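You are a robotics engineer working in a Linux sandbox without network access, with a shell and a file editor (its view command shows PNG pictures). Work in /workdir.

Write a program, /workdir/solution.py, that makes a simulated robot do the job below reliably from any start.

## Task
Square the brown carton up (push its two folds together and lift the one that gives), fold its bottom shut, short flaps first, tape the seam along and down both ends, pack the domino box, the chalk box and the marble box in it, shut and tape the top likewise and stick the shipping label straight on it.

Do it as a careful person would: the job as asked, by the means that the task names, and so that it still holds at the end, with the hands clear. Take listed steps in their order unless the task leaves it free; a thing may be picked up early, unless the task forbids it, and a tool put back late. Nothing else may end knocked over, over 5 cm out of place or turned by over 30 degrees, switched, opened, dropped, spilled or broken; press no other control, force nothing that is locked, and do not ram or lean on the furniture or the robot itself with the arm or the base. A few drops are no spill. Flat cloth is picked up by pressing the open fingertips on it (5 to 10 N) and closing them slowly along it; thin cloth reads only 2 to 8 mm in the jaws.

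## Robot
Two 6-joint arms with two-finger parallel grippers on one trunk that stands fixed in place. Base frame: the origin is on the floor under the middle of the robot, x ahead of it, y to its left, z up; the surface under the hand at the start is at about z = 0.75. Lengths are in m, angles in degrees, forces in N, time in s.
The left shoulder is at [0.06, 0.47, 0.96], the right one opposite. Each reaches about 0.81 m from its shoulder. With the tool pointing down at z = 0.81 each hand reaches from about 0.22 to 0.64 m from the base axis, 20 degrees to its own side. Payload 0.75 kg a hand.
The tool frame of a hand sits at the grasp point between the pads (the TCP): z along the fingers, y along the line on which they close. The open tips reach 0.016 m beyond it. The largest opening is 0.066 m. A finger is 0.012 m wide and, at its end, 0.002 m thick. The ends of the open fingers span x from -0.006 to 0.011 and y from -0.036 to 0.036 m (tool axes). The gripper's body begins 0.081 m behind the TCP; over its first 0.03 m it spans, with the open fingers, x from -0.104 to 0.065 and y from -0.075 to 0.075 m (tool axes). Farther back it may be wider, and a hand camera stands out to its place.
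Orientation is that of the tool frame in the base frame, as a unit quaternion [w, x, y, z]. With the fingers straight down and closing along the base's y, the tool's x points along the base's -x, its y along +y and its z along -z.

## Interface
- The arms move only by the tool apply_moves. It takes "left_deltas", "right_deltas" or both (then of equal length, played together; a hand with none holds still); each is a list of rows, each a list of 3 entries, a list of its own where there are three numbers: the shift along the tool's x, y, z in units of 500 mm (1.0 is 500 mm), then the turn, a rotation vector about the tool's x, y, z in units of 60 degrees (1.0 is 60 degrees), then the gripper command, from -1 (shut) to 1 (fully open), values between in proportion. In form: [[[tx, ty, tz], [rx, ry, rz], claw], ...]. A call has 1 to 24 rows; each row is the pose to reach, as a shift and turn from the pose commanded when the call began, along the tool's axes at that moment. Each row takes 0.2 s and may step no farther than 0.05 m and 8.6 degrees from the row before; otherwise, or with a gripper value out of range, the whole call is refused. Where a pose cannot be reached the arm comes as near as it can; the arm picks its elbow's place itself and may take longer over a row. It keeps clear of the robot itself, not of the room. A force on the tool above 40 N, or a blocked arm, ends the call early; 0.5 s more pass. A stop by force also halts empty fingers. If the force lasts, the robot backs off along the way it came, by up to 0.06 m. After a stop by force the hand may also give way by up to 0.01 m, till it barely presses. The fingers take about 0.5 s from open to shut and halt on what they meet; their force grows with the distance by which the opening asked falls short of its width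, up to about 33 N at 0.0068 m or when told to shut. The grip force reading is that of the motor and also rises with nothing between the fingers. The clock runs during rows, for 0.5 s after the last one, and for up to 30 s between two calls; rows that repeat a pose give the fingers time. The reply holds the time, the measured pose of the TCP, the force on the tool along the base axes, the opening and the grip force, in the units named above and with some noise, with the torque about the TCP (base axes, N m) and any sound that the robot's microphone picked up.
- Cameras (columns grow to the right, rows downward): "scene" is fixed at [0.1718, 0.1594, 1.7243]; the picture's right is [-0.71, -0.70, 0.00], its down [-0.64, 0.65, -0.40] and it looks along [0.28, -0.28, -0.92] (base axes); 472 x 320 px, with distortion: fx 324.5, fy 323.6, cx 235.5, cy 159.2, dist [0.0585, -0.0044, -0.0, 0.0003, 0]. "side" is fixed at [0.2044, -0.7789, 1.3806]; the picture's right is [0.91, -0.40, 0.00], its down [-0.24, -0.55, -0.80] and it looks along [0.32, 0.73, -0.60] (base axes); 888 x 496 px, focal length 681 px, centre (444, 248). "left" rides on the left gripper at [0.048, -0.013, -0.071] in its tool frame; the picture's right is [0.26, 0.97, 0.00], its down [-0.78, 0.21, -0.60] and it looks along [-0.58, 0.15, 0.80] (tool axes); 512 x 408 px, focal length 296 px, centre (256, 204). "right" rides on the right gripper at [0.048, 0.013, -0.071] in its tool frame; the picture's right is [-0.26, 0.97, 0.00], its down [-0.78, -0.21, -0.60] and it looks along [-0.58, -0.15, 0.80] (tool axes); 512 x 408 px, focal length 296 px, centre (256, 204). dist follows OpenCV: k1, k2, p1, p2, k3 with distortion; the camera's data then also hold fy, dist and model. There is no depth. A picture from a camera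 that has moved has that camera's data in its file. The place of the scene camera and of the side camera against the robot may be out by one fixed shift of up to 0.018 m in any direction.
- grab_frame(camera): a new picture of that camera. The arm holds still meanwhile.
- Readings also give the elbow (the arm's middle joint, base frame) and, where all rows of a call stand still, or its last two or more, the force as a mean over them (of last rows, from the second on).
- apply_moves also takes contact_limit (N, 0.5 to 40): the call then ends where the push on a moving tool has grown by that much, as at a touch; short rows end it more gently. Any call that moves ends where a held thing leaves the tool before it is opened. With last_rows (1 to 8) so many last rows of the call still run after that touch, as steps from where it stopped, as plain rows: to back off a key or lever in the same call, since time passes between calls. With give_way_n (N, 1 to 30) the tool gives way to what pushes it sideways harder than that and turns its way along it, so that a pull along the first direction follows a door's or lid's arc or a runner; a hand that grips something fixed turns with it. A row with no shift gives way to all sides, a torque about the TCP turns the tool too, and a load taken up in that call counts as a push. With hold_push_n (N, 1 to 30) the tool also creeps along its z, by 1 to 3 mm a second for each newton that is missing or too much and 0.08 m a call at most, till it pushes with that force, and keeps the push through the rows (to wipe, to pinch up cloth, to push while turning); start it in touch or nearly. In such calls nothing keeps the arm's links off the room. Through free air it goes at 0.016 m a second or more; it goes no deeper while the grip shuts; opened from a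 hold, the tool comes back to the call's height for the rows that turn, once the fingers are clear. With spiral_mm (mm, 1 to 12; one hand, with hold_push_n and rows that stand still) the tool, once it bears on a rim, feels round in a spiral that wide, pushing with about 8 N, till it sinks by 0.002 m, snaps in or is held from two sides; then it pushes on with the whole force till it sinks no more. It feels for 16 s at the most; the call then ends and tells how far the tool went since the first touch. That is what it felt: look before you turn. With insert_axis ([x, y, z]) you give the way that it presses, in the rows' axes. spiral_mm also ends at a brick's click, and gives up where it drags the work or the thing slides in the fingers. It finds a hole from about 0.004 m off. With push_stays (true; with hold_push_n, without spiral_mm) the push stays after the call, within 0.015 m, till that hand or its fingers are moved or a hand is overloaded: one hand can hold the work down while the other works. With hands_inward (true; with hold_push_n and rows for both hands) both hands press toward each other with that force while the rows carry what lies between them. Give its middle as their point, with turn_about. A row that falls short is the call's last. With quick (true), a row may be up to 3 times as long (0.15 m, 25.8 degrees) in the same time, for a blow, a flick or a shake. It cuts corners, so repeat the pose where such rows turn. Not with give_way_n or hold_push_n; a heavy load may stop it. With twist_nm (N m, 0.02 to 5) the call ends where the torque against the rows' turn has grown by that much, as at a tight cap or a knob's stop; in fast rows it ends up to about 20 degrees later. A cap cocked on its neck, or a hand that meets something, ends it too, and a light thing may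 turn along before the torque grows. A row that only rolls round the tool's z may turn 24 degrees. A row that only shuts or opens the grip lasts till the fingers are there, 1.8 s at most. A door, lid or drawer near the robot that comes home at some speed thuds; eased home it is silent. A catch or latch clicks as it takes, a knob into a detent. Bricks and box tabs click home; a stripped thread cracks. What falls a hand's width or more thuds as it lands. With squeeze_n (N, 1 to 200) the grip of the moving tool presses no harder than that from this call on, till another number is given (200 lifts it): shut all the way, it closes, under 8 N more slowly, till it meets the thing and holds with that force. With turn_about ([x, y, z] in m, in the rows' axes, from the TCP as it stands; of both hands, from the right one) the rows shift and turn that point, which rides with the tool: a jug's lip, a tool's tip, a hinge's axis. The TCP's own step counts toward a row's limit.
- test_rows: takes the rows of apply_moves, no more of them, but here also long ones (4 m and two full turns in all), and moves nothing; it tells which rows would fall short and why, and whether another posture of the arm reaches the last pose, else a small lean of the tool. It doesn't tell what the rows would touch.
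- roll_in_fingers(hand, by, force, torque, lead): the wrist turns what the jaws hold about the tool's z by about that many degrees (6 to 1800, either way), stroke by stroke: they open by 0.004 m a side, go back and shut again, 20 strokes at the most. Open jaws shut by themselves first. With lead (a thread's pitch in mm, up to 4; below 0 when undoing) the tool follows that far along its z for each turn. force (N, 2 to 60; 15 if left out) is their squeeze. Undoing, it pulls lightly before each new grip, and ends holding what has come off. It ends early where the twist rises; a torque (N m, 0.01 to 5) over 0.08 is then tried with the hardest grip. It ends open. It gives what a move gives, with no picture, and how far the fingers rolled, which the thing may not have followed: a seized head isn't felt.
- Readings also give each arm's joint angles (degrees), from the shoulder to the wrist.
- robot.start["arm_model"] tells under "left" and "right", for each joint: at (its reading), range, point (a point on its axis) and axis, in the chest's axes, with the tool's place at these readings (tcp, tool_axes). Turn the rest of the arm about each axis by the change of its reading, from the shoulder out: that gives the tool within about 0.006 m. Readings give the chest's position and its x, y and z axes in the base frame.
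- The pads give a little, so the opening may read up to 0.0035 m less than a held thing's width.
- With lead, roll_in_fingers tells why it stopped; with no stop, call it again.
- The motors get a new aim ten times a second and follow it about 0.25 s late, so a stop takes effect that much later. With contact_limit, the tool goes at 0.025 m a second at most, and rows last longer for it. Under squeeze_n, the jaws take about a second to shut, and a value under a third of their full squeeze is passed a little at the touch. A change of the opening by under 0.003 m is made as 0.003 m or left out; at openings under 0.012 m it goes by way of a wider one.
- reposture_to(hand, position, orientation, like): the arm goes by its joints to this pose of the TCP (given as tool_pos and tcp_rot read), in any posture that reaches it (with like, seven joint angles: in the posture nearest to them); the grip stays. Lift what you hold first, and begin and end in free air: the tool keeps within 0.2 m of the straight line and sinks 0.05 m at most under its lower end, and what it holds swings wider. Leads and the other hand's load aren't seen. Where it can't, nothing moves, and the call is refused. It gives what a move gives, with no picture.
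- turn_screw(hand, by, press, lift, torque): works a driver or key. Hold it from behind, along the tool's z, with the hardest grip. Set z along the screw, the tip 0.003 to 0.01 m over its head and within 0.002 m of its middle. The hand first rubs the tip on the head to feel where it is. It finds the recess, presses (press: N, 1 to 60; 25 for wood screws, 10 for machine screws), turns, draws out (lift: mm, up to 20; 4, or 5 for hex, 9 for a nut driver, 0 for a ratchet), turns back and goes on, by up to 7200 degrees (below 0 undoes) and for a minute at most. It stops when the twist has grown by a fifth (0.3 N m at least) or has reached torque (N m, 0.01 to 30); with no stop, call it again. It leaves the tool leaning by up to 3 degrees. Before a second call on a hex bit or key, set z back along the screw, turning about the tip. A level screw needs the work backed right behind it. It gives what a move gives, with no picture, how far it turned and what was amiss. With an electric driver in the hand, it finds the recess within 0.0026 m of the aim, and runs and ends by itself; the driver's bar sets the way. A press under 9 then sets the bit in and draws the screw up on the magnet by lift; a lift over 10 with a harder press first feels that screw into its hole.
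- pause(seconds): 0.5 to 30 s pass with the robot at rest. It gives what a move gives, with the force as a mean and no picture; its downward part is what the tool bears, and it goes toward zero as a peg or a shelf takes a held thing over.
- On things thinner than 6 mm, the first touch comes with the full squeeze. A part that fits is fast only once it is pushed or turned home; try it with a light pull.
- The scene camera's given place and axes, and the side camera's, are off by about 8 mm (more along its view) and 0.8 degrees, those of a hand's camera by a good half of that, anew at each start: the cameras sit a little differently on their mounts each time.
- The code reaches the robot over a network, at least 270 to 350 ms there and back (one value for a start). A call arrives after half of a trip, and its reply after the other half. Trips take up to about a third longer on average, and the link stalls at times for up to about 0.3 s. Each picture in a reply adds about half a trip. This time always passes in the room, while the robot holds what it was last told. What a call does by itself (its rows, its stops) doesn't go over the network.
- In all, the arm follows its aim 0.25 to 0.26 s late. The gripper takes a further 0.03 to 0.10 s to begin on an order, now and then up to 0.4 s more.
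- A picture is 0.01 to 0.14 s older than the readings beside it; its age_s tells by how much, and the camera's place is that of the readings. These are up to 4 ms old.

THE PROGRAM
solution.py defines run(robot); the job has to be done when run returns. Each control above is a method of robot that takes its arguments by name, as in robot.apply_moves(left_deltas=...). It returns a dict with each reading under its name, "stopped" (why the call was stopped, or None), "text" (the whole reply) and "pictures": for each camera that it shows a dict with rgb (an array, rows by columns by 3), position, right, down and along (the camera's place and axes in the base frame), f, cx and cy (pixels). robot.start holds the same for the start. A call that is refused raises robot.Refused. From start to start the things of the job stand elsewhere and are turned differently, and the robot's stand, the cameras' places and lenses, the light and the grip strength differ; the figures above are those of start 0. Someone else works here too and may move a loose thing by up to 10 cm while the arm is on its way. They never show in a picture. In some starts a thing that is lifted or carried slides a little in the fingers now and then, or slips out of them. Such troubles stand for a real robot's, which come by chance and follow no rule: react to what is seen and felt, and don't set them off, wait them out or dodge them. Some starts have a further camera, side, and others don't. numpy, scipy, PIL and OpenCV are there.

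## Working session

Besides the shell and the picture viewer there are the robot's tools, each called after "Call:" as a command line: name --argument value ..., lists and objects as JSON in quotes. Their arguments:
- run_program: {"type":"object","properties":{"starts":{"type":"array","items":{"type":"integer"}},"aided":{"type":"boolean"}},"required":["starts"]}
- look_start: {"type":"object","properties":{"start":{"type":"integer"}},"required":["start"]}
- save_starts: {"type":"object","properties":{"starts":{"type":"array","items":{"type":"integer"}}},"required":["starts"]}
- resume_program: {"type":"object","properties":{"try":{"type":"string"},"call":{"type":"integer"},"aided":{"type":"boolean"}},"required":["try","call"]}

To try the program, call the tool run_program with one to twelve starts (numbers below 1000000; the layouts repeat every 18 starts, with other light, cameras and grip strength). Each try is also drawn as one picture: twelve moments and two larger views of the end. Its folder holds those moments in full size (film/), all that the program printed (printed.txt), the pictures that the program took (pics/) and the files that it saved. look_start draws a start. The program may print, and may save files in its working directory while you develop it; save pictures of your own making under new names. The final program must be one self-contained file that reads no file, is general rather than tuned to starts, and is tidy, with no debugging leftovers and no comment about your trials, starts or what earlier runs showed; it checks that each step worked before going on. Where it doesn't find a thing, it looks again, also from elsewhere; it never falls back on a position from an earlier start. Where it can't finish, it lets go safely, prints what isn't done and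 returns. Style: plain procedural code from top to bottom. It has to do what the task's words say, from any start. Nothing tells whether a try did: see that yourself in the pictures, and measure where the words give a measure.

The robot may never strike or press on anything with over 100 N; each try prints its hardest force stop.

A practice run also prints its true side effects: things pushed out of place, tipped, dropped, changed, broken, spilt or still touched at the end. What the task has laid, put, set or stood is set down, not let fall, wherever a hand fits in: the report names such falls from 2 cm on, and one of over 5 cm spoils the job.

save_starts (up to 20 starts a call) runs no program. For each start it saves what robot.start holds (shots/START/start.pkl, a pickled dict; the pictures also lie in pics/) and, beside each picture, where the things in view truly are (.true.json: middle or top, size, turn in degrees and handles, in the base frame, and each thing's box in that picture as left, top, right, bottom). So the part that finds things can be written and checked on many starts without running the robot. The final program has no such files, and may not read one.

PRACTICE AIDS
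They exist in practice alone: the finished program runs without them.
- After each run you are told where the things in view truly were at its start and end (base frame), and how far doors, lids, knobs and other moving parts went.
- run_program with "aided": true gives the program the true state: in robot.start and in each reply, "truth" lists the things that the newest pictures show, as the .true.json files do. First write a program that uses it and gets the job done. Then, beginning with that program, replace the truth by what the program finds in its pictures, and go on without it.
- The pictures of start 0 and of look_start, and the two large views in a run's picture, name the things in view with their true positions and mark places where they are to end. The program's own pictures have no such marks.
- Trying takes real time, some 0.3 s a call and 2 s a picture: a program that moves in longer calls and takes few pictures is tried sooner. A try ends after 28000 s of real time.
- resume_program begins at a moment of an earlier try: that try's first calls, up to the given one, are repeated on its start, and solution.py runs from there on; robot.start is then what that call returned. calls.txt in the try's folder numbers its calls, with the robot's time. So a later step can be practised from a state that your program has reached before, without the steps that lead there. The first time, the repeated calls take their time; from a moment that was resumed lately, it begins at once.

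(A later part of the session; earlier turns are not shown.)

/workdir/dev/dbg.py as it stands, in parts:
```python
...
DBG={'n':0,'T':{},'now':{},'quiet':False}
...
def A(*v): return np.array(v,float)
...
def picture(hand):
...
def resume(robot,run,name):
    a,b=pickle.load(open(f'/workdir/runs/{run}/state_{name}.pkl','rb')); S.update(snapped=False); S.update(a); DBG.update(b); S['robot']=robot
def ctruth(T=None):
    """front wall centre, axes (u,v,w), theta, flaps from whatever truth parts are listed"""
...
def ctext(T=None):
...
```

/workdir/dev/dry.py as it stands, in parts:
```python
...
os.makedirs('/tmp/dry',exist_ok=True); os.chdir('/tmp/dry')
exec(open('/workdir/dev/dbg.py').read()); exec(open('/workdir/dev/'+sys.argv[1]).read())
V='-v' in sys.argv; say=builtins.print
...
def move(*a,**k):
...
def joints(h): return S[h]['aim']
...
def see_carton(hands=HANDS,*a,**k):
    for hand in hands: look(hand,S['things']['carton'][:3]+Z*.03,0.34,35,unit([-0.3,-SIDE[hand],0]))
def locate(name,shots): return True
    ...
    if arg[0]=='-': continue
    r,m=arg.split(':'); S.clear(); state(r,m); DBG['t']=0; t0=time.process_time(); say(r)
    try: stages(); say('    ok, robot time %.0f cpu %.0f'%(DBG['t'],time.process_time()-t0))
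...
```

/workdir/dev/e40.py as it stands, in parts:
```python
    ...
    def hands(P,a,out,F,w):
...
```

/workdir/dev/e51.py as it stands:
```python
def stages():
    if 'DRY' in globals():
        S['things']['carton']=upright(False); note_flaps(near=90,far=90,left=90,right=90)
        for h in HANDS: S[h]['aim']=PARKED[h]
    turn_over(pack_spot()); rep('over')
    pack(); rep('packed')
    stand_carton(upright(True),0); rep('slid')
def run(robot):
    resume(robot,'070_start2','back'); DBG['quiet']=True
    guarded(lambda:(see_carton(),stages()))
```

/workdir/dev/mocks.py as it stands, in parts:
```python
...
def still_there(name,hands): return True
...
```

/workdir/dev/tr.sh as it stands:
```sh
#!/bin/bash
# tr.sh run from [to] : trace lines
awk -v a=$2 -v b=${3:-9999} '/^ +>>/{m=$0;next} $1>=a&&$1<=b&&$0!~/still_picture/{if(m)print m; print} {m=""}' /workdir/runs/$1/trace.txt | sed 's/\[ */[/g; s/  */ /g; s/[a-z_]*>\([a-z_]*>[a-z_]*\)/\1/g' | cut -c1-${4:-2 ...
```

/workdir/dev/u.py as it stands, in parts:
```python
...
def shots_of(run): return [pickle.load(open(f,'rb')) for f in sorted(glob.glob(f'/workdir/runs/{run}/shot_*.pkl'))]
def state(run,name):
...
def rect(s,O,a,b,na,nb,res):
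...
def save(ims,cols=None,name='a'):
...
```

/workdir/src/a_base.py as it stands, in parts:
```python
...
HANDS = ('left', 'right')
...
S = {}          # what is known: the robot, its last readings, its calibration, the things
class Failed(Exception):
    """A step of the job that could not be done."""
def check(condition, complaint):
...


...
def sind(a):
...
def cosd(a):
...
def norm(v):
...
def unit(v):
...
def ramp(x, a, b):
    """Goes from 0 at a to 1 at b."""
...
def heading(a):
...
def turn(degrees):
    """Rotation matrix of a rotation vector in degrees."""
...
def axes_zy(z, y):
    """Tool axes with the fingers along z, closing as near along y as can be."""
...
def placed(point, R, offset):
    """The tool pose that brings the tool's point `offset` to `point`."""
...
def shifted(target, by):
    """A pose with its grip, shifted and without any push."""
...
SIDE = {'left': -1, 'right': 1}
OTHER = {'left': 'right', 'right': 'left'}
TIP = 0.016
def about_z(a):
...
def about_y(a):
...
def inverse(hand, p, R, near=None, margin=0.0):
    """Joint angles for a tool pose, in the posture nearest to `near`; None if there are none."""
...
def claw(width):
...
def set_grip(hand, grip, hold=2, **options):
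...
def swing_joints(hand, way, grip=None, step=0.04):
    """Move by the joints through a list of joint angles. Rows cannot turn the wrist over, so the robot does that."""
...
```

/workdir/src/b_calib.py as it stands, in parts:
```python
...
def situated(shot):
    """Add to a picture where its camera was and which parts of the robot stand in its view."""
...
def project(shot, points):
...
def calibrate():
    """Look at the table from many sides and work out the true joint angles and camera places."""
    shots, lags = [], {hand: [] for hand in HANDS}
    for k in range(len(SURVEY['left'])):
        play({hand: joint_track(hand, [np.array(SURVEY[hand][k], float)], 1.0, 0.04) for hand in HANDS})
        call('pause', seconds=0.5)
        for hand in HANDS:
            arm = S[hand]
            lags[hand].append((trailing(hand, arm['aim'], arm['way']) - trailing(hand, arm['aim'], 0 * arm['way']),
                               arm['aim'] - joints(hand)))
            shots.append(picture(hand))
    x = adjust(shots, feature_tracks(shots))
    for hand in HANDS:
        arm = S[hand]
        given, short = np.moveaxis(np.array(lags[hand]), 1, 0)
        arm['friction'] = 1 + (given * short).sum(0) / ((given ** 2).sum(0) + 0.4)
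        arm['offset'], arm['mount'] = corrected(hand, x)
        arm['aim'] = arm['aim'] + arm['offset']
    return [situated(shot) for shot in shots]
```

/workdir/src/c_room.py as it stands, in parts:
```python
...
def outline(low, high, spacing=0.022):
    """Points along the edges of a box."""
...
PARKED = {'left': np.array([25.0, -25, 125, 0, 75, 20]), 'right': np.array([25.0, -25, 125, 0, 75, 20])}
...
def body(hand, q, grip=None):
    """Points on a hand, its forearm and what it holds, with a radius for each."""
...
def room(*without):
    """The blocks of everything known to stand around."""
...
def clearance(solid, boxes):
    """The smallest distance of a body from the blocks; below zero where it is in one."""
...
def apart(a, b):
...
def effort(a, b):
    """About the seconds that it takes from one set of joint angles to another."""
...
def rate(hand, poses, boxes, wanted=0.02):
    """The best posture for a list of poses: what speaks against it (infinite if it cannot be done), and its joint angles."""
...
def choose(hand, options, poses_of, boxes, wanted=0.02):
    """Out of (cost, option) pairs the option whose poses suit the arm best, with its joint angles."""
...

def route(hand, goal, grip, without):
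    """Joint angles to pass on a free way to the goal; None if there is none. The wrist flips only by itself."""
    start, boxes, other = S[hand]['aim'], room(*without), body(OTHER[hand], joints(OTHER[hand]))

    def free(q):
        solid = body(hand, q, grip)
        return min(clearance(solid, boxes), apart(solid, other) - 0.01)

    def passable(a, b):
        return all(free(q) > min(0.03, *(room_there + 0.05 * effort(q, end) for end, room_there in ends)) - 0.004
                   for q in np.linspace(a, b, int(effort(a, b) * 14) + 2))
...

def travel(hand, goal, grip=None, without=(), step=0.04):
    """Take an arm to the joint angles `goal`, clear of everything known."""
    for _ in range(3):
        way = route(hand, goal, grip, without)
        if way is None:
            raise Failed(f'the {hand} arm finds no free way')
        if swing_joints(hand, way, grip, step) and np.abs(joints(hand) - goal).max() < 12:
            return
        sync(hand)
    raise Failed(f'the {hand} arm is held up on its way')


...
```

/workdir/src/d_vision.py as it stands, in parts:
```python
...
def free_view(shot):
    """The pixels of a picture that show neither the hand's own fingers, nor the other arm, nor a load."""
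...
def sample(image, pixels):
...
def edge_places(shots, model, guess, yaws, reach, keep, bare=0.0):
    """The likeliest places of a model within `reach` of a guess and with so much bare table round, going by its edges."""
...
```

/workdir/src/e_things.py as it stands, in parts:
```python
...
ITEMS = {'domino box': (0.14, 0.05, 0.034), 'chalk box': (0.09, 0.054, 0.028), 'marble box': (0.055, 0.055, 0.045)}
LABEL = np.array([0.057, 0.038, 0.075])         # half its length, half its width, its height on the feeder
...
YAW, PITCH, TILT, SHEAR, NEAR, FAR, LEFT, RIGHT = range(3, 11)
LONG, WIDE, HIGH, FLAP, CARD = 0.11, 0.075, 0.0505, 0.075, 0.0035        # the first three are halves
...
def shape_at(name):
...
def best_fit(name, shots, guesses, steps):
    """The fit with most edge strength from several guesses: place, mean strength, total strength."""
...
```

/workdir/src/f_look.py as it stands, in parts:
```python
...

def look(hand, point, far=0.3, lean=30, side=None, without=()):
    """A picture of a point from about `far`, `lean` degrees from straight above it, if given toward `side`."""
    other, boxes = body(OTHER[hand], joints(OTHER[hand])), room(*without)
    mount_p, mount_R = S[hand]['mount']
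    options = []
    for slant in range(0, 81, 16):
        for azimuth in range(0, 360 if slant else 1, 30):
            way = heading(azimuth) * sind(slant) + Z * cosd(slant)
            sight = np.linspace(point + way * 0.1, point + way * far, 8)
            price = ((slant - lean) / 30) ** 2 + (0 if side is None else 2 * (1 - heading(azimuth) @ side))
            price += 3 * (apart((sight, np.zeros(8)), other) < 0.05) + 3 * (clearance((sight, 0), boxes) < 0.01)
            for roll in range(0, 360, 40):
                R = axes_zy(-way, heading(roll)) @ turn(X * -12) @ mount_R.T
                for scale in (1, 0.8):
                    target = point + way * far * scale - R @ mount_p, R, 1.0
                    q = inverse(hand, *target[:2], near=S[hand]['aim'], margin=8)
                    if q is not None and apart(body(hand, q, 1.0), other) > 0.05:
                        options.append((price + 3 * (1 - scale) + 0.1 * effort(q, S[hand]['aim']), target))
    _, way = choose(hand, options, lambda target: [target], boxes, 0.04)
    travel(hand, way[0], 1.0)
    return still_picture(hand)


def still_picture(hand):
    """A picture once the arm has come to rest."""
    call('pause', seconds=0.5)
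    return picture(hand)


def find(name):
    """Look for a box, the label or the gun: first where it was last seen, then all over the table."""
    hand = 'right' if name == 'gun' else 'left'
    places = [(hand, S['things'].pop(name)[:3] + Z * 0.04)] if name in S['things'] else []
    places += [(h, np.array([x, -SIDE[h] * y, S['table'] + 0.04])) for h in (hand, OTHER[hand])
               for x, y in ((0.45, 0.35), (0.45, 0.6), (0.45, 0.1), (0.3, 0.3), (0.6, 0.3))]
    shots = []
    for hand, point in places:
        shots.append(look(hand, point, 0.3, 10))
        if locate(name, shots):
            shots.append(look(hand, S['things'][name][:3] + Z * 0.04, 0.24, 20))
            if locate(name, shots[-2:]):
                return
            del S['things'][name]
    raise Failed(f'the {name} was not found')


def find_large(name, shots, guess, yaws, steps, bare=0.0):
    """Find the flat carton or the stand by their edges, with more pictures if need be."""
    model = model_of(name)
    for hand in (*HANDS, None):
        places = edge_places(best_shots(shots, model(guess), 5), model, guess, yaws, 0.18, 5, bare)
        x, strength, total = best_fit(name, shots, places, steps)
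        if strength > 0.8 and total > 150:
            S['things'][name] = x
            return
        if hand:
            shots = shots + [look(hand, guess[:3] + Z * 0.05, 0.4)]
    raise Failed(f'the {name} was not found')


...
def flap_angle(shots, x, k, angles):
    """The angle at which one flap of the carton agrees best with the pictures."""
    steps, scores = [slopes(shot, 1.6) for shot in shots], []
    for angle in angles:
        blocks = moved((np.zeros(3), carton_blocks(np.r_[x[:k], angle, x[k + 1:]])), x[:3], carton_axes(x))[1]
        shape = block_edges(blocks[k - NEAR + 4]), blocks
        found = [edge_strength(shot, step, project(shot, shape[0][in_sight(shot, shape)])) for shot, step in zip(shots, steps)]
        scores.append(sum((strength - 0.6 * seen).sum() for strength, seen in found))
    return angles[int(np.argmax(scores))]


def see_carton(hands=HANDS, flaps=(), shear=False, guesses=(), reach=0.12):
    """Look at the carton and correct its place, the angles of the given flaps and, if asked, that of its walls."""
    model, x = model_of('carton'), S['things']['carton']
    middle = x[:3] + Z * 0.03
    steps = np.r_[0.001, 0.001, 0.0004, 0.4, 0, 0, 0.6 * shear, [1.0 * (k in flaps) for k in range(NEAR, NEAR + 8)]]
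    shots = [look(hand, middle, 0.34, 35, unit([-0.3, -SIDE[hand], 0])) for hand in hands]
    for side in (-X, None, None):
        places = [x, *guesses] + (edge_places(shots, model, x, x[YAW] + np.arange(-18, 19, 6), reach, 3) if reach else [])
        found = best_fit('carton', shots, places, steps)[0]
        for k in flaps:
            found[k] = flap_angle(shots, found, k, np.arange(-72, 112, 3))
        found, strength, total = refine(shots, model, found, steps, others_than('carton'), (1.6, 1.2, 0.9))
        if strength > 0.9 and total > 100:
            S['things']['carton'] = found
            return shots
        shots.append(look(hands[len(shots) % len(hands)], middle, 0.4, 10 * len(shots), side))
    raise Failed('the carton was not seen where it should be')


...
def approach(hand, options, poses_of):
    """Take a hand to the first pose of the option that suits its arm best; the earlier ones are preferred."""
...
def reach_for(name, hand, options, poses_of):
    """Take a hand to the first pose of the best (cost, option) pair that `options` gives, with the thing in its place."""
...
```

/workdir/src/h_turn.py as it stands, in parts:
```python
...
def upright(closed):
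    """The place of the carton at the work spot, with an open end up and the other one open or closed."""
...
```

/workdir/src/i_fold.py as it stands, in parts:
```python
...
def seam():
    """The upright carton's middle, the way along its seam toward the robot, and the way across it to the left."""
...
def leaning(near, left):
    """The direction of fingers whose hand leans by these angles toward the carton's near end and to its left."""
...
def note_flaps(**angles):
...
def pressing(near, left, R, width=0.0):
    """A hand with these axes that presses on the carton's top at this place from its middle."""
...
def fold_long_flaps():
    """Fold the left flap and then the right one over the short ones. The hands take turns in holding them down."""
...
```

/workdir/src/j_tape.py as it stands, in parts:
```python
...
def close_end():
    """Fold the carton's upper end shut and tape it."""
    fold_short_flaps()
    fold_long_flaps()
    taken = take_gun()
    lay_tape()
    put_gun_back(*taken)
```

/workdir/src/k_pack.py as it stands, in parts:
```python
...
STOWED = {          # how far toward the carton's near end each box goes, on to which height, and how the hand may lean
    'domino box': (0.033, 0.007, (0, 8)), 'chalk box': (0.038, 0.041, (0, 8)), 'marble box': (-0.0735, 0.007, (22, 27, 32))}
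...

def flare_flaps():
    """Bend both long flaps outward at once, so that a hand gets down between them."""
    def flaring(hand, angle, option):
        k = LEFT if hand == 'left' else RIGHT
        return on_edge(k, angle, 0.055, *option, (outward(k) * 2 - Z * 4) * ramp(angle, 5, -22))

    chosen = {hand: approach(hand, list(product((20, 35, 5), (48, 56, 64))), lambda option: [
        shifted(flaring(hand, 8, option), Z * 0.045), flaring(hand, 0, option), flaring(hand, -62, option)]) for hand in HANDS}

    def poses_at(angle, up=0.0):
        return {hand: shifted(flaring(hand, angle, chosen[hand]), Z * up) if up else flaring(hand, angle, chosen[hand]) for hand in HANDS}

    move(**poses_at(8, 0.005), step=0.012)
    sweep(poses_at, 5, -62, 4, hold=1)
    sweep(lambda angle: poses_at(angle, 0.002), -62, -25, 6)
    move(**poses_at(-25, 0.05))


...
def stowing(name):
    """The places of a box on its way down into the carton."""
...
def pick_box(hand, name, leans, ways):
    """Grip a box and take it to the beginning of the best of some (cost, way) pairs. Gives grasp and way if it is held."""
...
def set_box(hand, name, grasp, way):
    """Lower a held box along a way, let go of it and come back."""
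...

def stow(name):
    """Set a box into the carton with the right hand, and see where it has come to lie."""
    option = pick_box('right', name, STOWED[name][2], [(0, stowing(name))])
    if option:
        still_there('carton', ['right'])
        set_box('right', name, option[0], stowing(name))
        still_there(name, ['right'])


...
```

View /workdir/v/a.png

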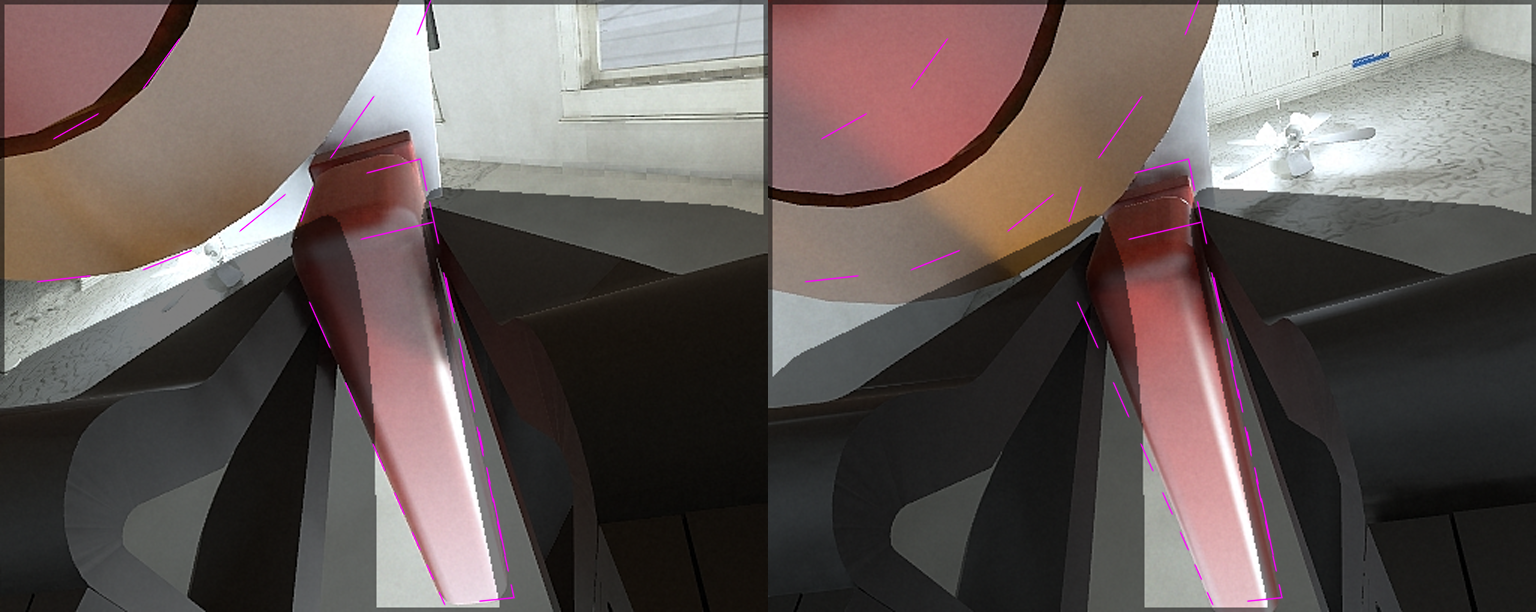

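```bash
cd /workdir && cat > dev/t.py <<'E'
exec(open('/workdir/dev/u.py').read())
state('071_start2','over')
sh=shots_of('071_start2')+shots_of('063_start2')+shots_of('064_start2')
x=S['things']['stand']; R=about_z(x[3])@about_y(30)
best=[]
for s in sh:
    O=x[:3]+R@[0,0.02,0.06]; 
    px=project(s,O); d=norm(O-s['p'])
    if (O-s['p'])@s['R'][:,2]>0.05 and 60<px[0]<450 and 60<px[1]<350 and free_view(s)[int(px[1]),int(px[0])]: best.append((d,s['n'],s))
best.sort(key=lambda e:e[0]); print([(round(d,2),n) for d,n,s in best])
save([rect(s,x[:3]+R@[0,0.2,0.2],-R[:,1],-R[:,2],750,400,0.0005) for d,n,s in best[:4]],2)
E
python dev/t.py; grep -h -o '"name": "[^"]*goal[^"]*"' shots/0/pics/*.true.json | sort | uniq; python - <<'E'
import json,glob
for f in sorted(glob.glob('/workdir/shots/0/pics/*.true.json'))[:4]:
    d=json.load(open(f)); print([k for k in d], [t for t in d['things'] if 'label' in t['name'] and 'feeder' not in t['name']][:1], d.get('goals'))
E
```

```text
[(0.38, 34), (0.46, 302), (0.46, 284), (0.46, 263), (0.49, 22), (0.5, 38), (0.51, 198), (0.53, 287), (0.53, 202), (0.54, 71), (0.54, 81), (0.55, 101), (0.55, 91), (0.55, 18), (0.57, 290), (0.59, 94)]
['time_s', 'things'] [{'name': 'shipping label', 'centre': [0.537, 0.139, 0.831], 'size': [0.076, 0.114, 0.0], 'yaw': -94.0, 'tilt': 0, 'foot_top_z': [0.83, 0.832], 'box': [120, 176, 215, 277]}] None
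['time_s', 'things'] [{'name': 'shipping label', 'centre': [0.537, 0.139, 0.831], 'size': [0.076, 0.114, 0.0], 'yaw': -94.0, 'tilt': 0, 'foot_top_z': [0.83, 0.832]}] None
['time_s', 'things'] [{'name': 'shipping label', 'centre': [0.537, 0.139, 0.831], 'size': [0.076, 0.114, 0.0], 'yaw': -94.0, 'tilt': 0, 'foot_top_z': [0.83, 0.832], 'box': [128, 174, 174, 217]}] None
['time_s', 'things'] [{'name': 'shipping label', 'centre': [0.537, 0.139, 0.831], 'size': [0.076, 0.114, 0.0], 'yaw': -94.0, 'tilt': 0, 'foot_top_z': [0.83, 0.832], 'box': [367, 134, 447, 168]}] None
```

View /workdir/v/a.png

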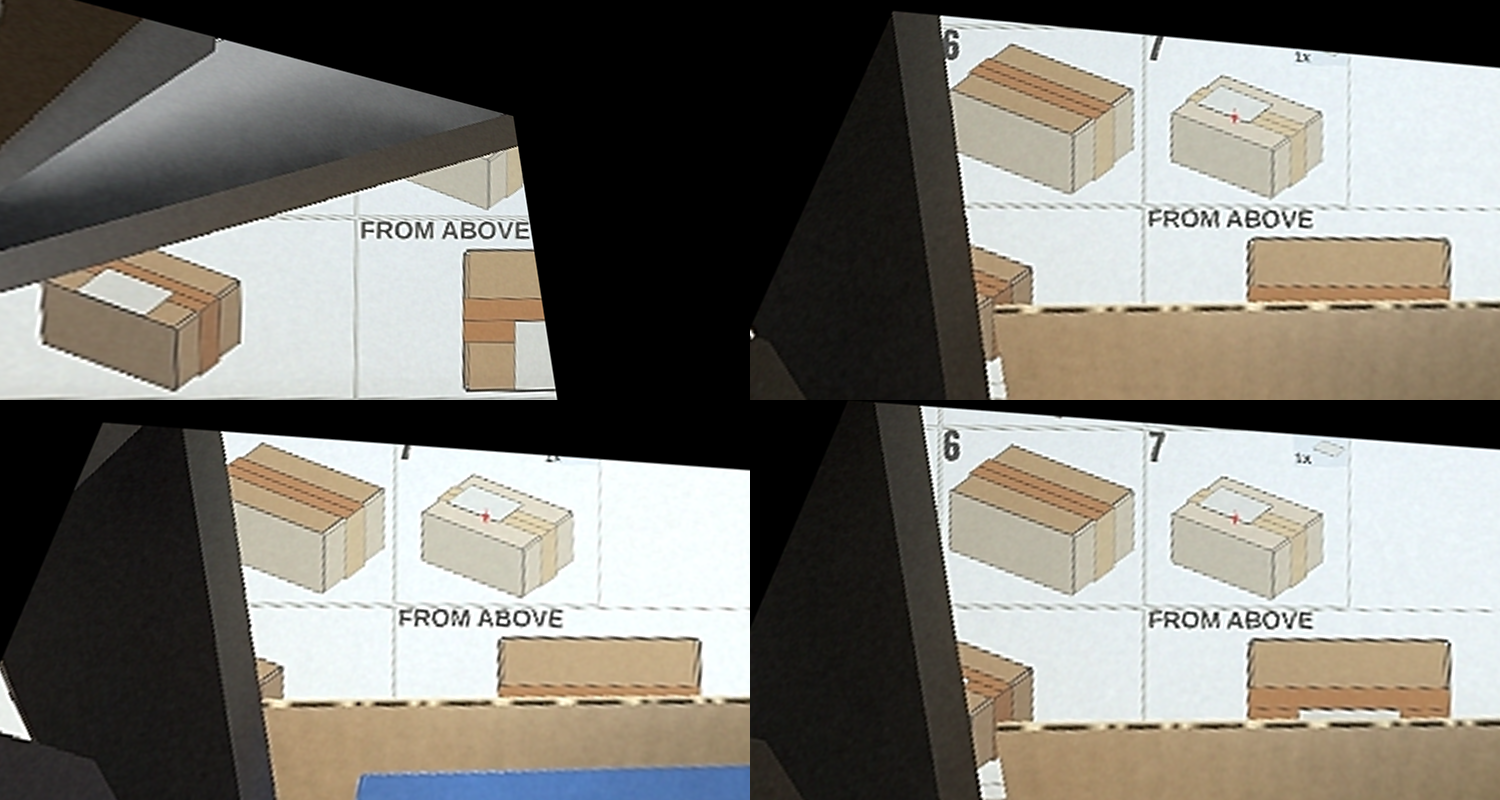

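```bash
cd /workdir && python - <<'E'
def sub(p,a,b,c=1):
    s=open(p).read(); assert a in s,(p,a); open(p,'w').write(s.replace(a,b) if c==0 else s.replace(a,b,c))
p='src/f_look.py'; s=open(p).read()
a=s.index('def look('); b=s.index('def still_picture')
s=s[:a]+'''def look(hand, points, far=0.3, lean=30, side=None):
    """A picture of points from about `far`, `lean` degrees from straight above them, if given toward `side`."""
    other, boxes, middle = body(OTHER[hand], joints(OTHER[hand])), room(), points.mean(0)
    mount_p, mount_R = S[hand]['mount']
    options = []
    for slant in range(0, 81, 16):
        for azimuth in range(0, 360 if slant else 1, 30):
            way = heading(azimuth) * sind(slant) + Z * cosd(slant)
            sight = np.linspace(middle + way * 0.1, middle + way * far, 8)
            price = ((slant - lean) / 30) ** 2 + (0 if side is None else 2 * (1 - heading(azimuth) @ side))
            price += 3 * (apart((sight, np.zeros(8)), other) < 0.05) + 3 * (clearance((sight, 0), boxes) < 0.01)
            for roll, scale in product(range(0, 360, 30), (1, 0.8)):
                view = dict(S[hand]['view'], p=middle + way * far * scale, R=axes_zy(-way, heading(roll)) @ turn(X * -9))
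                target = (*placed(view['p'], view['R'] @ mount_R.T, mount_p), 1.0)
                q = inverse(hand, *target[:2], near=S[hand]['aim'], margin=8)
                if q is not None and apart(body(hand, q, 1.0), other) > 0.05:
                    missed = 1 - sample(view['free'], project(view, points)).mean()
                    options.append((price + 6 * missed + 2 * (1 - scale) + 0.1 * effort(q, S[hand]['aim']), target))
    _, way = choose(hand, options, lambda target: [target], boxes, 0.04)
    travel(hand, way[0], 1.0)
    return still_picture(hand)


def points_of(name):
    return shape_at(name)[0][:, 0]


'''+s[b:]
a=s.index('def find(name)'); b=s.index('def find_large')
s=s[:a]+'''def nearer_hand(points):
    return 'left' if points[:, 1].mean() > -0.05 else 'right'


def find(name):
    """Look for a box, the label or the gun: first where it was last seen, then all over the table."""
    side = 1 - 2 * (name == 'gun')
    places = [points_of(name)] if name in S['things'] else []
    places += [np.array([[x, sign * y, S['table'] + 0.04]]) for sign in (side, -side)
               for x, y in ((0.45, 0.35), (0.45, 0.1), (0.3, 0.3), (0.45, 0.6), (0.6, 0.3))]
    shots = []
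    for points in places:
        shots.append(look(nearer_hand(points), points, 0.33, 10))
        if locate(name, shots):
            shots.append(look(nearer_hand(points_of(name)), points_of(name), 0.28, 20))
            if locate(name, shots[-2:]):
                return
    raise Failed(f'the {name} was not found')


'''+s[b:]
s=s.replace("look(hand, guess[:3] + Z * 0.05, 0.4)","look(hand, model(guess)[0][::4, 0], 0.4)")
s=s.replace('''    """The angle at which one flap of the carton agrees best with the pictures."""''','''    """The angle at which one flap of the carton agrees best with the pictures; in doubt the expected one."""''')
s=s.replace("    return angles[int(np.argmax(scores))]","    return angles[int(np.argmax(scores - 14 * ramp(np.abs(angles - x[k]), 3, 24)))]")
s=s.replace("    middle = x[:3] + Z * 0.03\n","    points = points_of('carton')[::6]\n")
s=s.replace("look(hand, middle, 0.34, 35, unit([-0.3, -SIDE[hand], 0]))","look(hand, points, 0.4, 32, unit([-0.3, -SIDE[hand], 0]))")
s=s.replace("look(hands[len(shots) % len(hands)], middle, 0.4, 10 * len(shots), side)","look(hands[len(shots) % len(hands)], points, 0.42, 10 * len(shots), side)")
s=s.replace("        places = [x, *guesses] + (edge_places(shots, model, x, x[YAW] + np.arange(-18, 19, 6), reach, 3) if reach else [])\n",
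"        places = [x, *guesses] + edge_places(shots, model, x, x[YAW] + np.arange(-18, 19, 6), 0.12, 3)\n")
s=s.replace(", guesses=(), reach=0.12):",", guesses=()):")
open(p,'w').write(s)
sub('src/b_calib.py','''        arm['aim'] = arm['aim'] + arm['offset']
''','''        arm['aim'] = arm['aim'] + arm['offset']
    for shot in shots[-2:]:
        free = free_view(dict(situated(shot), masks=shot['masks'][:2]))
        S[shot['hand']]['view'] = dict(f=shot['f'], c=shot['c'], free=free)
''')
sub('src/c_room.py','''def travel(hand, goal, grip=None, without=(), step=0.04):
    """Take an arm to the joint angles `goal`, clear of everything known."""
    for _ in range(3):
        way = route(hand, goal, grip, without)
        if way is None:
            raise Failed(f'the {hand} arm finds no free way')
        if swing_joints(hand, way, grip, step) and np.abs(joints(hand) - goal).max() < 12:
            return
''','''def travel(hand, goal, grip=None):
    """Take an arm to the joint angles `goal`, clear of everything known. An idle other arm may have to give way."""
    other = OTHER[hand]
    for _ in range(3):
        way = route(hand, goal, grip)
        if way is None and not S[other]['push'].any() and S[other]['load'] is None:
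            swing_joints(other, route(other, PARKED[other], None) or [])
            way = route(hand, goal, grip)
        check(way, f'the {hand} arm finds no free way')
        if swing_joints(hand, way, grip) and np.abs(joints(hand) - goal).max() < 12:
            return
''')
sub('src/c_room.py','def route(hand, goal, grip, without):','def route(hand, goal, grip):')
sub('src/c_room.py',"S[hand]['aim'], room(*without), body","S[hand]['aim'], room(), body")
sub('src/k_pack.py','''def stow(name):
    """Set a box into the carton with the right hand, and see where it has come to lie."""
    option = pick_box('right', name, STOWED[name][2], [(0, stowing(name))])
    if option:
        still_there('carton', ['right'])
        set_box('right', name, option[0], stowing(name))
        still_there(name, ['right'])
''','''def seen_grasp(hand, name, grasp):
    """The grasp that a hand truly has on a box, going by a picture."""
    shot, x = still_picture(hand), S['things'][name]
    guesses = [x + np.r_[heading(x[YAW]) * along, 0] for along in (-0.012, 0, 0.012)]
    x, strength, _ = best_fit(name, [shot], guesses, [0.0005, 0.0005, 0.0003, 0.5])
    p, R = shot['tool']
    return (about_z(-x[YAW]) @ (p - x[:3]), grasp[1]) if strength > 1.5 else grasp


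def stow(name):
    """Set a box into the carton with the right hand, and see where it has come to lie."""
    option = pick_box('right', name, STOWED[name][2], [(0, stowing(name))])
    if option:
        grasp, before = seen_grasp('right', name, option[0]), S['things']['carton']
        see_carton(['left'])
        if norm(S['things']['carton'][:2] - before[:2]) < 0.008:
            S['things']['carton'] = before
        set_box('right', name, grasp, stowing(name))
        still_there(name, ['right'])
''')
sub('src/k_pack.py',"    flare_flaps()\n    see_carton(flaps","    flare_flaps()\n    note_flaps(left=-28, right=-28)\n    see_carton(flaps")
sub('src/j_tape.py',"    fold_long_flaps()\n","    fold_long_flaps()\n    see_carton(['right'])\n")
sub('dev/dbg.py',"S.update(a); DBG.update(b); S['robot']=robot","S.update(a); DBG.update(b); S['robot']=robot; patch_view()")
open('dev/dbg.py','a').write('''
def patch_view():
    for h in HANDS:
        if 'view' not in S[h]:
            s=situated(dict(rgb=np.zeros((408,512,3),np.uint8),f=296.0,c=A(255.5,203.5),hand=h,q=PARKED[h],other=PARKED[h],gap=.066))
            S[h]['view']=dict(f=s['f'],c=s['c'],free=free_view(dict(s,masks=s['masks'][:2])))
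''')
sub('dev/dry.py',"S.clear(); state(r,m);","S.clear(); state(r,m); patch_view();")
sub('dev/dry.py',"look(hand,S['things']['carton'][:3]+Z*.03,0.34,35,","look(hand,points_of('carton')[::6],0.4,32,")
E
cat >> dev/mocks.py <<'E'
def seen_grasp(h,name,g): return g
E
cat > src/l_label.py <<'E'


# ---------------------------------------------------------------- the label

HELD = 0.014        # how much of the label's end is between the fingers
LABEL_LEFT = 0.034      # how far to the left of the seam the label's middle goes


def on_label(point, way, pitch, sense, grip=-1.0):
    """The left hand with one finger over the other and its tips at a point. It points along a way and down by `pitch`."""
    return (*placed(point, axes_zy(way * cosd(pitch) - Z * sind(pitch), Z * sense), (0.002, 0, TIP)), grip)


def peeling(option):
    """The left hand's poses on to the label's free end, and away with it."""
    x = S['things']['label']
    way = heading(x[YAW])
    end = x[:3] + Z * LABEL[2] - way * (LABEL[0] - HELD)
    return [on_label(end + way * on + Z * up, way, *option, claw(width)) for on, up, width in (
        (-0.05, 0.035, 0.035), (-0.029, 0.002, 0.035), (0, -0.003, 0.035), (-0.03, 0.045, 0), (-0.074, 0.08, 0), (-0.06, 0.13, 0))]


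def laying(up, sense, back=0.0, grip=-1.0):
    """The left hand's pose with the label's held end this high over the carton and its free end at its place."""
    middle, t, w = seam()
    near = np.sqrt((2 * LABEL[0] - HELD) ** 2 - min(up, 0.045) ** 2) - LABEL[0] + back
    return on_label(middle + t * near + w * LABEL_LEFT + Z * (HIGH + 0.002 + up), -t, np.interp(up, (0.012, 0.045), (26, 12)), sense, grip)


def dabbing(near, width):
    """Poses of the right hand with its tips on the label, this far apart across it."""
    w = seam()[2]
    return [(*pressing(near, LABEL_LEFT, axes_zy(leaning(lean, 0), w * sense), width)[:3], -Z * 7)
            for lean in (-12, 0, -24) for sense in (1, -1)]
E
cat > dev/e52.py <<'E'
def lab(tag):
    l=DBG['now'].get('shipping label'); m,t,w=seam(); c=ctruth()
    if c: m=c[0]+c[1]@A(-.075*cosd(c[2]),0,.075*sind(c[2])+.0015)
    print(tag,l and (np.round(A(t,w,Z)@(l['centre']-m)*1000),l['yaw'],l['tilt'],l['foot_top_z']),ctext()[:40])
def stages():
    if 'DRY' in globals():
        S['things']['carton']=upright(True); note_flaps(near=90,far=90,left=90,right=90)
        for n in ITEMS: del S['things'][n]
        for h in HANDS: S[h]['aim']=PARKED[h]
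    opts=[(abs(p-22)/20+min(rate('left',[laying(u,s) for u in(.1,.045,.012)],room('carton'))[0],99),(p,s)) for p in(22,30,38) for s in(1,-1)]
    option=reach_for('label','left',lambda:opts,peeling); P=peeling(option); s=option[1]
    if 'DRY' in globals(): say(option,opts)
    move(left=P[1],hold=1); move(left=P[2],step=.008,hold=1); set_grip('left',-1,hold=4,squeeze_n=200)
    move(left=P[3],step=.005); move(left=P[4],step=.008); move(left=P[5],step=.02); picture('left')
    S['left']['load']=outline([-.038,-.04,0],[.038,.04,.115])
    approach('left',[s],lambda s:[laying(u,s) for u in(.1,.045,.012)])
    dabs=[approach('right',dabbing(-.045,.05),lambda T:[shifted(T,Z*.045),T])]
def run(robot):
    pass
E
python dev/dry.py e52.py $(cat dev/all.txt) 2>&1 | cut -c1-250;  python dev/dry.py e51.py 060_start2:survey 060_start5:survey 2>&1 | cut -c1-200; bash dev/mk.sh e51.py
```

```text
009_start0
(22, 1) [(np.float64(0.15375298952931146), (22, 1)), (np.float64(0.38785031730803454), (22, -1)), (np.float64(0.5537529895293115), (30, 1)), (np.float64(0.7878503173080346), (30, -1)), (np.float64(0.9537529895293115), (38, 1)), (np.float64(1.18785031
    set_grip:338 l:label=1 [[54, 38, 108, -113, 50, 57]]
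     l:label=1 [[57, 28, 114, -106, 50, 51]]
    FAILED [('approach', 136), ('travel', 165), ('check', 20)] the right arm finds no free way
009_start1
(22, 1) [(np.float64(0.15395969711291704), (22, 1)), (np.float64(0.38794410807718405), (22, -1)), (np.float64(0.553959697112917), (30, 1)), (np.float64(0.7879441080771841), (30, -1)), (np.float64(0.9539596971129171), (38, 1)), (np.float64(1.187944108
    set_grip:338 l:label=1 [[51, 29, 132, -127, 56, 74]]
     l:label=1 [[55, 18, 138, -119, 54, 67]]
    FAILED [('approach', 136), ('travel', 165), ('check', 20)] the right arm finds no free way
060_start2
(22, 1) [(np.float64(0.15340401564424588), (22, 1)), (np.float64(0.3876977804348153), (22, -1)), (np.float64(0.5534040156442459), (30, 1)), (np.float64(0.7876977804348153), (30, -1)), (np.float64(0.9534040156442459), (38, 1)), (np.float64(1.187697780
    set_grip:338 l:label=1 [[56, 39, 104, -105, 51, 51]]
     l:label=1 [[59, 30, 109, -99, 53, 46]]
    FAILED [('approach', 136), ('travel', 165), ('check', 20)] the right arm finds no free way
060_start3
(22, 1) [(np.float64(0.15366088272823666), (22, 1)), (np.float64(0.3878093301326004), (22, -1)), (np.float64(0.5536608827282367), (30, 1)), (np.float64(0.7878093301326003), (30, -1)), (np.float64(0.9536608827282367), (38, 1)), (np.float64(1.187809330
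    set_grip:338 l:label=1 [[44, 41, 99, -108, 48, 50]]
     l:label=1 [[47, 32, 105, -102, 49, 44]]
    FAILED [('approach', 136), ('travel', 165), ('check', 20)] the right arm finds no free way
060_start4
(22, 1) [(np.float64(0.15344988719029273), (22, 1)), (np.float64(0.3877173952686459), (22, -1)), (np.float64(0.5534498871902928), (30, 1)), (np.float64(0.7877173952686459), (30, -1)), (np.float64(0.9534498871902928), (38, 1)), (np.float64(1.187717395
    set_grip:338 l:label=1 [[47, 45, 90, -99, 50, 42]]
     l:label=1 [[50, 37, 96, -94, 51, 37]]
    FAILED [('approach', 136), ('travel', 165), ('check', 20)] the right arm finds no free way
060_start5
(22, 1) [(np.float64(0.1544680655675497), (22, 1)), (np.float64(0.38697252932470294), (22, -1)), (np.float64(0.5544680655675497), (30, 1)), (np.float64(0.786972529324703), (30, -1)), (np.float64(0.9544680655675497), (38, 1)), (np.float64(1.1869725293
    set_grip:338 l:label=1 [[50, 55, 70, -89, 51, 28]]
     l:label=1 [[53, 46, 77, -86, 53, 26]]
    FAILED [('approach', 136), ('travel', 165), ('check', 20)] the right arm finds no free way
060_start6
    FAILED [('reach_for', 143), ('choose', 106)] the left arm has no room or no reach
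009_start7
(22, 1) [(np.float64(0.15365201739693654), (22, 1)), (np.float64(0.3878054119924318), (22, -1)), (np.float64(0.5536520173969366), (30, 1)), (np.float64(0.7878054119924318), (30, -1)), (np.float64(0.9536520173969366), (38, 1)), (np.float64(1.187805411
    set_grip:338 l:label=1 [[50, 39, 106, -110, 50, 54]]
     l:label=1 [[54, 30, 111, -104, 51, 48]]
    FAILED [('approach', 136), ('travel', 165), ('check', 20)] the right arm finds no free way
060_start8
(22, 1) [(np.float64(0.15374237318173992), (22, 1)), (np.float64(0.38784556728552766), (22, -1)), (np.float64(0.5537423731817399), (30, 1)), (np.float64(0.7878455672855277), (30, -1)), (np.float64(0.9537423731817399), (38, 1)), (np.float64(1.18784556
    set_grip:338 l:label=1 [[39, 34, 118, -126, 48, 66]]
     l:label=1 [[43, 24, 124, -119, 47, 59]]
    FAILED [('approach', 136), ('travel', 165), ('check', 20)] the right arm finds no free way
060_start2
       left domino box [ 0.3   -0.04   0.753 30.   ] lean 0 camera -1
       right domino box [ 0.362 -0.26   0.76   0.   ] lean 0 camera -1
    pack:155>hand_over:112>pick_box:18>pick_box:77 l:label=11 [[47, 44, 75, 0, 61, -41]]
       left chalk box [ 0.27  -0.04   0.753 30.   ] lean 0 camera -1
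       right chalk box [ 0.357 -0.26   0.794  0.   ] lean 0 camera -1
       left marble box [  0.33   -0.02    0.753 -30.   ] lean 0 camera -1
       right marble box [ 0.468 -0.26   0.76   0.   ] lean 22 camera 1
    ok, robot time 301 cpu 17
060_start5
       left domino box [  0.3    -0.04    0.751 -90.   ] lean 0 camera 1
       right domino box [ 0.383 -0.26   0.758  0.   ] lean 0 camera -1
    pack:155>hand_over:112>pick_box:18>pick_box:77 l:label=9 [[39, 58, 49, 10, 63, 136]]
       left chalk box [  0.27   -0.06    0.751 -90.   ] lean 14 camera 1
       right chalk box [ 0.378 -0.26   0.792  0.   ] lean 0 camera -1
       left marble box [ 0.24  -0.06   0.751  0.   ] lean 0 camera -1
    pack:153>stow:128>pick_box:18>pick_box:77 r:trunk=11 [[77, 30, 103, -31, 45, -82]]
    pack:153>stow:128>pick_box:18>pick_box:79>set_grip:338 r:trunk=11 [[77, 30, 103, -31, 45, -82]]
       right marble box [ 0.49  -0.26   0.758  0.   ] lean 22 camera 1
    ok, robot time 300 cpu 16
```

Call:
resume_program --try "070_start2" --call 176 --aided true

```text
start 2: the program ran to its end; ended at 815 s after 192 calls; force stops 0; side effects: none; picture: runs/072_start2/film.png
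truly, at the start (base frame, m): brown carton middle [0.44, -0.13, 0.752], turned -105.0 degrees; domino box middle [0.317, 0.127, 0.773], turned -94.0 degrees; brown carton inside top [0.397, -0.118, 0.828], turned -105.0 degrees; chalk box middle [0.407, 0.101, 0.77], turned -87.0 degrees; marble box middle [0.414, 0.21, 0.778], turned -83.0 degrees; shipping label middle [0.532, 0.123, 0.831], turned -91.0 degrees; brown carton front bottom flap middle [0.354, -0.106, 0.752], turned to 0.0 degrees (shut 90.0, open 0.0); brown carton left bottom flap middle [0.367, -0.073, 0.758], turned to 0.0 degrees (shut 90.0, open 0.0); brown carton back bottom flap middle [0.314, -0.251, 0.761], turned to 0.0 degrees (shut 90.0, open 0.0); brown carton left wall middle [0.449, -0.096, 0.758], turned to 2.0 degrees (shut 90.0, open 0.0); black packing board middle [0.433, 0.16, 0.753], turned -91.0 degrees; brown carton back wall middle [0.4, -0.274, 0.761], turned to 178.0 degrees (shut 90.0, open 0.0); brown carton left top flap middle [0.531, -0.118, 0.758], turned to 0.0 degrees (shut 90.0, open 0.0); brown carton front top flap middle [0.525, -0.153, 0.752], turned to 0.0 degrees (shut 90.0, open 0.0); label feeder middle [0.558, 0.123, 0.793], turned -91.0 degrees; brown carton back top flap middle [0.486, -0.298, 0.761], turned to 0.0 degrees (shut 90.0, open 0.0)
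truly, at the end (base frame, m): brown carton middle [0.363, -0.232, 0.802], turned 158.0 degrees; domino box middle [0.353, -0.144, 0.774], turned -21.0 degrees; brown carton inside top [0.392, -0.161, 0.758], turned 158.0 degrees; chalk box middle [0.361, -0.145, 0.805], turned -21.0 degrees; marble box middle [0.463, -0.19, 0.78], turned -111.0 degrees; shipping label middle [0.532, 0.123, 0.831], turned -91.0 degrees; brown carton front top flap middle [0.356, -0.251, 0.885], turned to -32.2 degrees (shut 90.0, open 0.0); brown carton right top flap middle [0.286, -0.118, 0.887], turned to 1.1 degrees (shut 90.0, open 0.0); brown carton back top flap middle [0.422, -0.07, 0.887], turned to -28.5 degrees (shut 90.0, open 0.0); brown carton left top flap middle [0.493, -0.202, 0.887], turned to 0.0 degrees (shut 90.0, open 0.0); brown carton right wall middle [0.286, -0.117, 0.802], turned to 87.4 degrees (shut 90.0, open 0.0); brown carton back wall middle [0.415, -0.087, 0.802], turned to 92.6 degrees (shut 90.0, open 0.0); brown carton left wall middle [0.493, -0.202, 0.802], turned to 87.4 degrees (shut 90.0, open 0.0); brown carton front bottom flap middle [0.378, -0.196, 0.752], turned to 90.2 degrees (shut 90.0, open 0.0); brown carton right bottom flap middle [0.322, -0.13, 0.756], turned to 89.8 degrees (shut 90.0, open 0.0); brown carton back bottom flap middle [0.401, -0.123, 0.752], turned to 90.1 degrees (shut 90.0, open 0.0)
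truly, parts that move: brown carton front bottom flap turns from 90 (shut) to 0 (open) degrees: 0 at the start, 0 to 90.3 on the way, 90.2 at the end; brown carton left bottom flap turns from 90 (shut) to 0 (open) degrees: 0 at the start, 0 to 90 on the way, 89.8 at the end; brown carton back bottom flap turns from 90 (shut) to 0 (open) degrees: 0 at the start, 0 to 90.3 on the way, 90.1 at the end; brown carton left wall turns from 90 (shut) to 0 (open) degrees: 2 at the start, 2 to 87.5 on the way, 87.4 at the end; brown carton back wall turns from 90 (shut) to 0 (open) degrees: 178 at the start, 92.5 to 178 on the way, 92.6 at the end; brown carton left top flap turns from 90 (shut) to 0 (open) degrees: 0 at the start, 0 to 0.8 on the way, 0 at the end; brown carton front top flap turns from 90 (shut) to 0 (open) degrees: 0 at the start, -66.3 to 0.9 on the way, -32.2 at the end; brown carton back top flap turns from 90 (shut) to 0 (open) degrees: 0 at the start, -59.8 to 1.8 on the way, -28.5 at the end
over 229 [ 395. -266.  805.] [ 1.  0.  0. 88.  2. -2. -0. -0.] C[ 388 -265  802] y1.5 up[ 0 90  0] th87 babo=90 fbo=90 rbo=90
packed 352 [ 394. -267.  807.] [  1.   0.   0.  88.   2.  -2. -30. -33.] C[ 381 -267  802] y0.5 up[ 0 90  0] th87 babo=90 bat=-28 fbo=90 ft=-32 lbo=90
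slid 368 [ 398. -161.  807.] [-22.   0.   0.  87.  -1.  -1. -30. -34.] C[ 389 -160  802] y-22.3 up[ 0 90  0] th87 babo=90 bat=-28 fbo=90 ft=-32 lbo=90 rbo=90
```

```bash
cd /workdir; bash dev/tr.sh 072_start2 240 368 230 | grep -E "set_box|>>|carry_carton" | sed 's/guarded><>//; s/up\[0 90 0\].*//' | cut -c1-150
```

```text
250 t=578 packhand_over>set_box L [301 -39 863] e[-1 0 -2] F[4 -6 0] g49.5 | C[389 -266 802] y1.3 
251 t=581 packhand_over>set_box L [301 -38 789] e[0 1 0] F[1 -2 3] g49.5 | C[389 -266 802] y1.3 
252 t=583 packhand_over>set_box>set_grip L [301 -38 786] e[-1 1 -3] F[-3 5 2] g61.6 | C[389 -266 802] y1.3 
253 t=584 packhand_over>set_box L [300 -40 865] e[-2 -1 0] F[0 0 -3] g61.6 | C[389 -266 802] y1.3 
267 t=614 packstow>set_box R [367 -266 982] e[1 0 -2] F[7 5 -1] g49.3 | C[389 -266 802] y1.3 
268 t=616 packstow>set_box R [365 -267 869] e[-1 0 -1] F[1 2 0] g49.3 | C[389 -266 802] y1.3 
269 t=618 packstow>set_box R [353 -267 858] e[0 0 -1] F[7 5 -3] g49.3 | C[381 -267 802] y0.4 
270 t=621 packstow>set_box R [353 -266 796] e[0 0 0] F[0 -1 10] g49.5 | C[381 -267 802] y0.5 
271 t=622 packstow>set_box>set_grip R [354 -267 795] e[1 0 0] F[1 -1 2] g61.6 | C[381 -267 802] y0.5 
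272 t=624 packstow>set_box R [354 -266 859] e[1 1 -1] F[0 0 -4] g61.6 | C[381 -267 802] y0.4 
273 t=625 packstow>set_box R [367 -266 872] e[1 1 2] F[-4 -1 -1] g61.6 | C[381 -267 802] y0.4 
274 t=627 packstow>set_box R [367 -268 984] e[1 -2 0] F[0 0 -3] g61.6 | C[381 -267 802] y0.5 
291 t=661 packhand_over>set_box L [270 -37 855] e[0 1 -3] F[4 -10 -2] g53.6 | C[381 -267 802] y0.5 
292 t=664 packhand_over>set_box L [270 -38 784] e[0 0 0] F[1 -2 2] g53.6 | C[381 -267 802] y0.5 
293 t=665 packhand_over>set_box>set_grip L [270 -37 781] e[0 1 -3] F[-3 10 1] g64.6 | C[381 -267 802] y0.5 
294 t=667 packhand_over>set_box L [268 -37 860] e[-2 1 1] F[0 0 -4] g64.6 | C[381 -267 802] y0.5 
309 t=698 packstow>set_box R [371 -266 976] e[0 0 0] F[6 4 0] g53.6 | C[381 -267 802] y0.5 
310 t=701 packstow>set_box R [372 -265 862] e[1 1 1] F[1 2 2] g53.6 | C[381 -267 802] y0.4 
311 t=703 packstow>set_box R [357 -266 850] e[2 1 0] F[6 4 -3] g53.6 | C[381 -267 802] y0.4 
312 t=705 packstow>set_box R [357 -265 822] e[1 2 1] F[0 0 6] g53.6 | C[381 -267 802] y0.5 
313 t=706 packstow>set_box>set_grip R [357 -265 821] e[1 2 0] F[-1 -1 2] g64.6 | C[381 -267 802] y0.5 
314 t=708 packstow>set_box R [356 -267 853] e[1 0 2] F[0 0 -4] g64.6 | C[381 -267 802] y0.4 
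315 t=709 packstow>set_box R [369 -266 862] e[-2 0 1] F[-6 -2 0] g64.6 | C[381 -267 802] y0.4 
316 t=711 packstow>set_box R [371 -266 975] e[0 1 0] F[-1 0 -4] g64.6 | C[381 -267 802] y0.5 
326 t=733 packhand_over>set_box L [332 -20 873] e[0 1 -2] F[-6 12 -2] g54.4 | C[381 -267 802] y0.5 
327 t=736 packhand_over>set_box L [332 -21 801] e[0 0 1] F[2 0 10] g54.4 | C[381 -267 802] y0.5 
328 t=738 packhand_over>set_box>set_grip L [330 -20 796] e[-1 1 -4] F[3 -5 -1] g66.1 | C[381 -267 802] y0.5 
329 t=739 packhand_over>set_box L [330 -23 876] e[-1 -2 0] F[1 1 -4] g66.1 | C[381 -267 802] y0.5 
343 t=770 packstow>set_box R [429 -267 991] e[-1 1 0] F[6 4 -1] g54.4 | C[381 -267 802] y0.5 
344 t=772 packstow>set_box R [429 -269 876] e[-1 -1 -1] F[1 1 1] g54.4 | C[381 -267 802] y0.4 
345 t=774 packstow>set_box R [458 -267 865] e[-1 0 -1] F[-6 -3 0] g54.4 | C[381 -267 802] y0.4 
346 t=777 packstow>set_box R [459 -268 804] e[0 0 1] F[-1 0 5] g54.4 | C[381 -267 802] y0.5 
347 t=778 packstow>set_box>set_grip R [459 -268 803] e[0 -1 0] F[-4 -2 1] g66.1 | C[381 -267 802] y0.5 
348 t=780 packstow>set_box R [460 -268 868] e[0 0 1] F[0 0 -5] g66.1 | C[381 -267 802] y0.4 
349 t=781 packstow>set_box R [431 -268 878] e[1 0 1] F[6 4 -2] g66.1 | C[381 -267 802] y0.4 
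350 t=783 packstow>set_box R [427 -267 992] e[-3 0 0] F[0 0 -4] g66.1 | C[381 -267 802] y0.5 
353 t=791 stand_cartoncarry_carton>reach_for>travel R [394 -405 960] e[-6 3 5] F[0 0 2] g39.1 | C[381 -267 802] y0.5 
354 t=792 stand_cartoncarry_carton>reach_for>travel R [401 -409 956] e[1 -1 1] F[0 0 3] g39.1 | C[381 -267 802] y0.5 
357 t=796 stand_carton>carry_carton R [394 -411 955] e[2 0 0] F[7 -1 0] g39.1 | C[381 -267 802] y0.5 
358 t=798 stand_carton>carry_carton R [393 -378 907] e[2 -1 2] F[2 0 3] g39.1 | C[381 -267 802] y0.4 
359 t=800 stand_cartoncarry_carton>set_grip R [393 -378 906] e[1 0 1] F[-1 0 3] g2.3 | C[381 -267 802] y0.4 
360 t=805 stand_cartoncarry_carton>carry R [359 -262 907] e[2 -1 2] F[5 -2 1] g2.3 | C[389 -160 802] y-22.3 
361 t=806 stand_cartoncarry_carton>set_grip R [357 -260 906] e[0 1 2] F[2 0 0] g30.2 | C[389 -160 802] y-22.3 
362 t=808 stand_carton>carry_carton R [345 -286 944] e[-1 0 -2] F[0 1 -4] g40.3 | C[389 -160 802] y-22.3 
```

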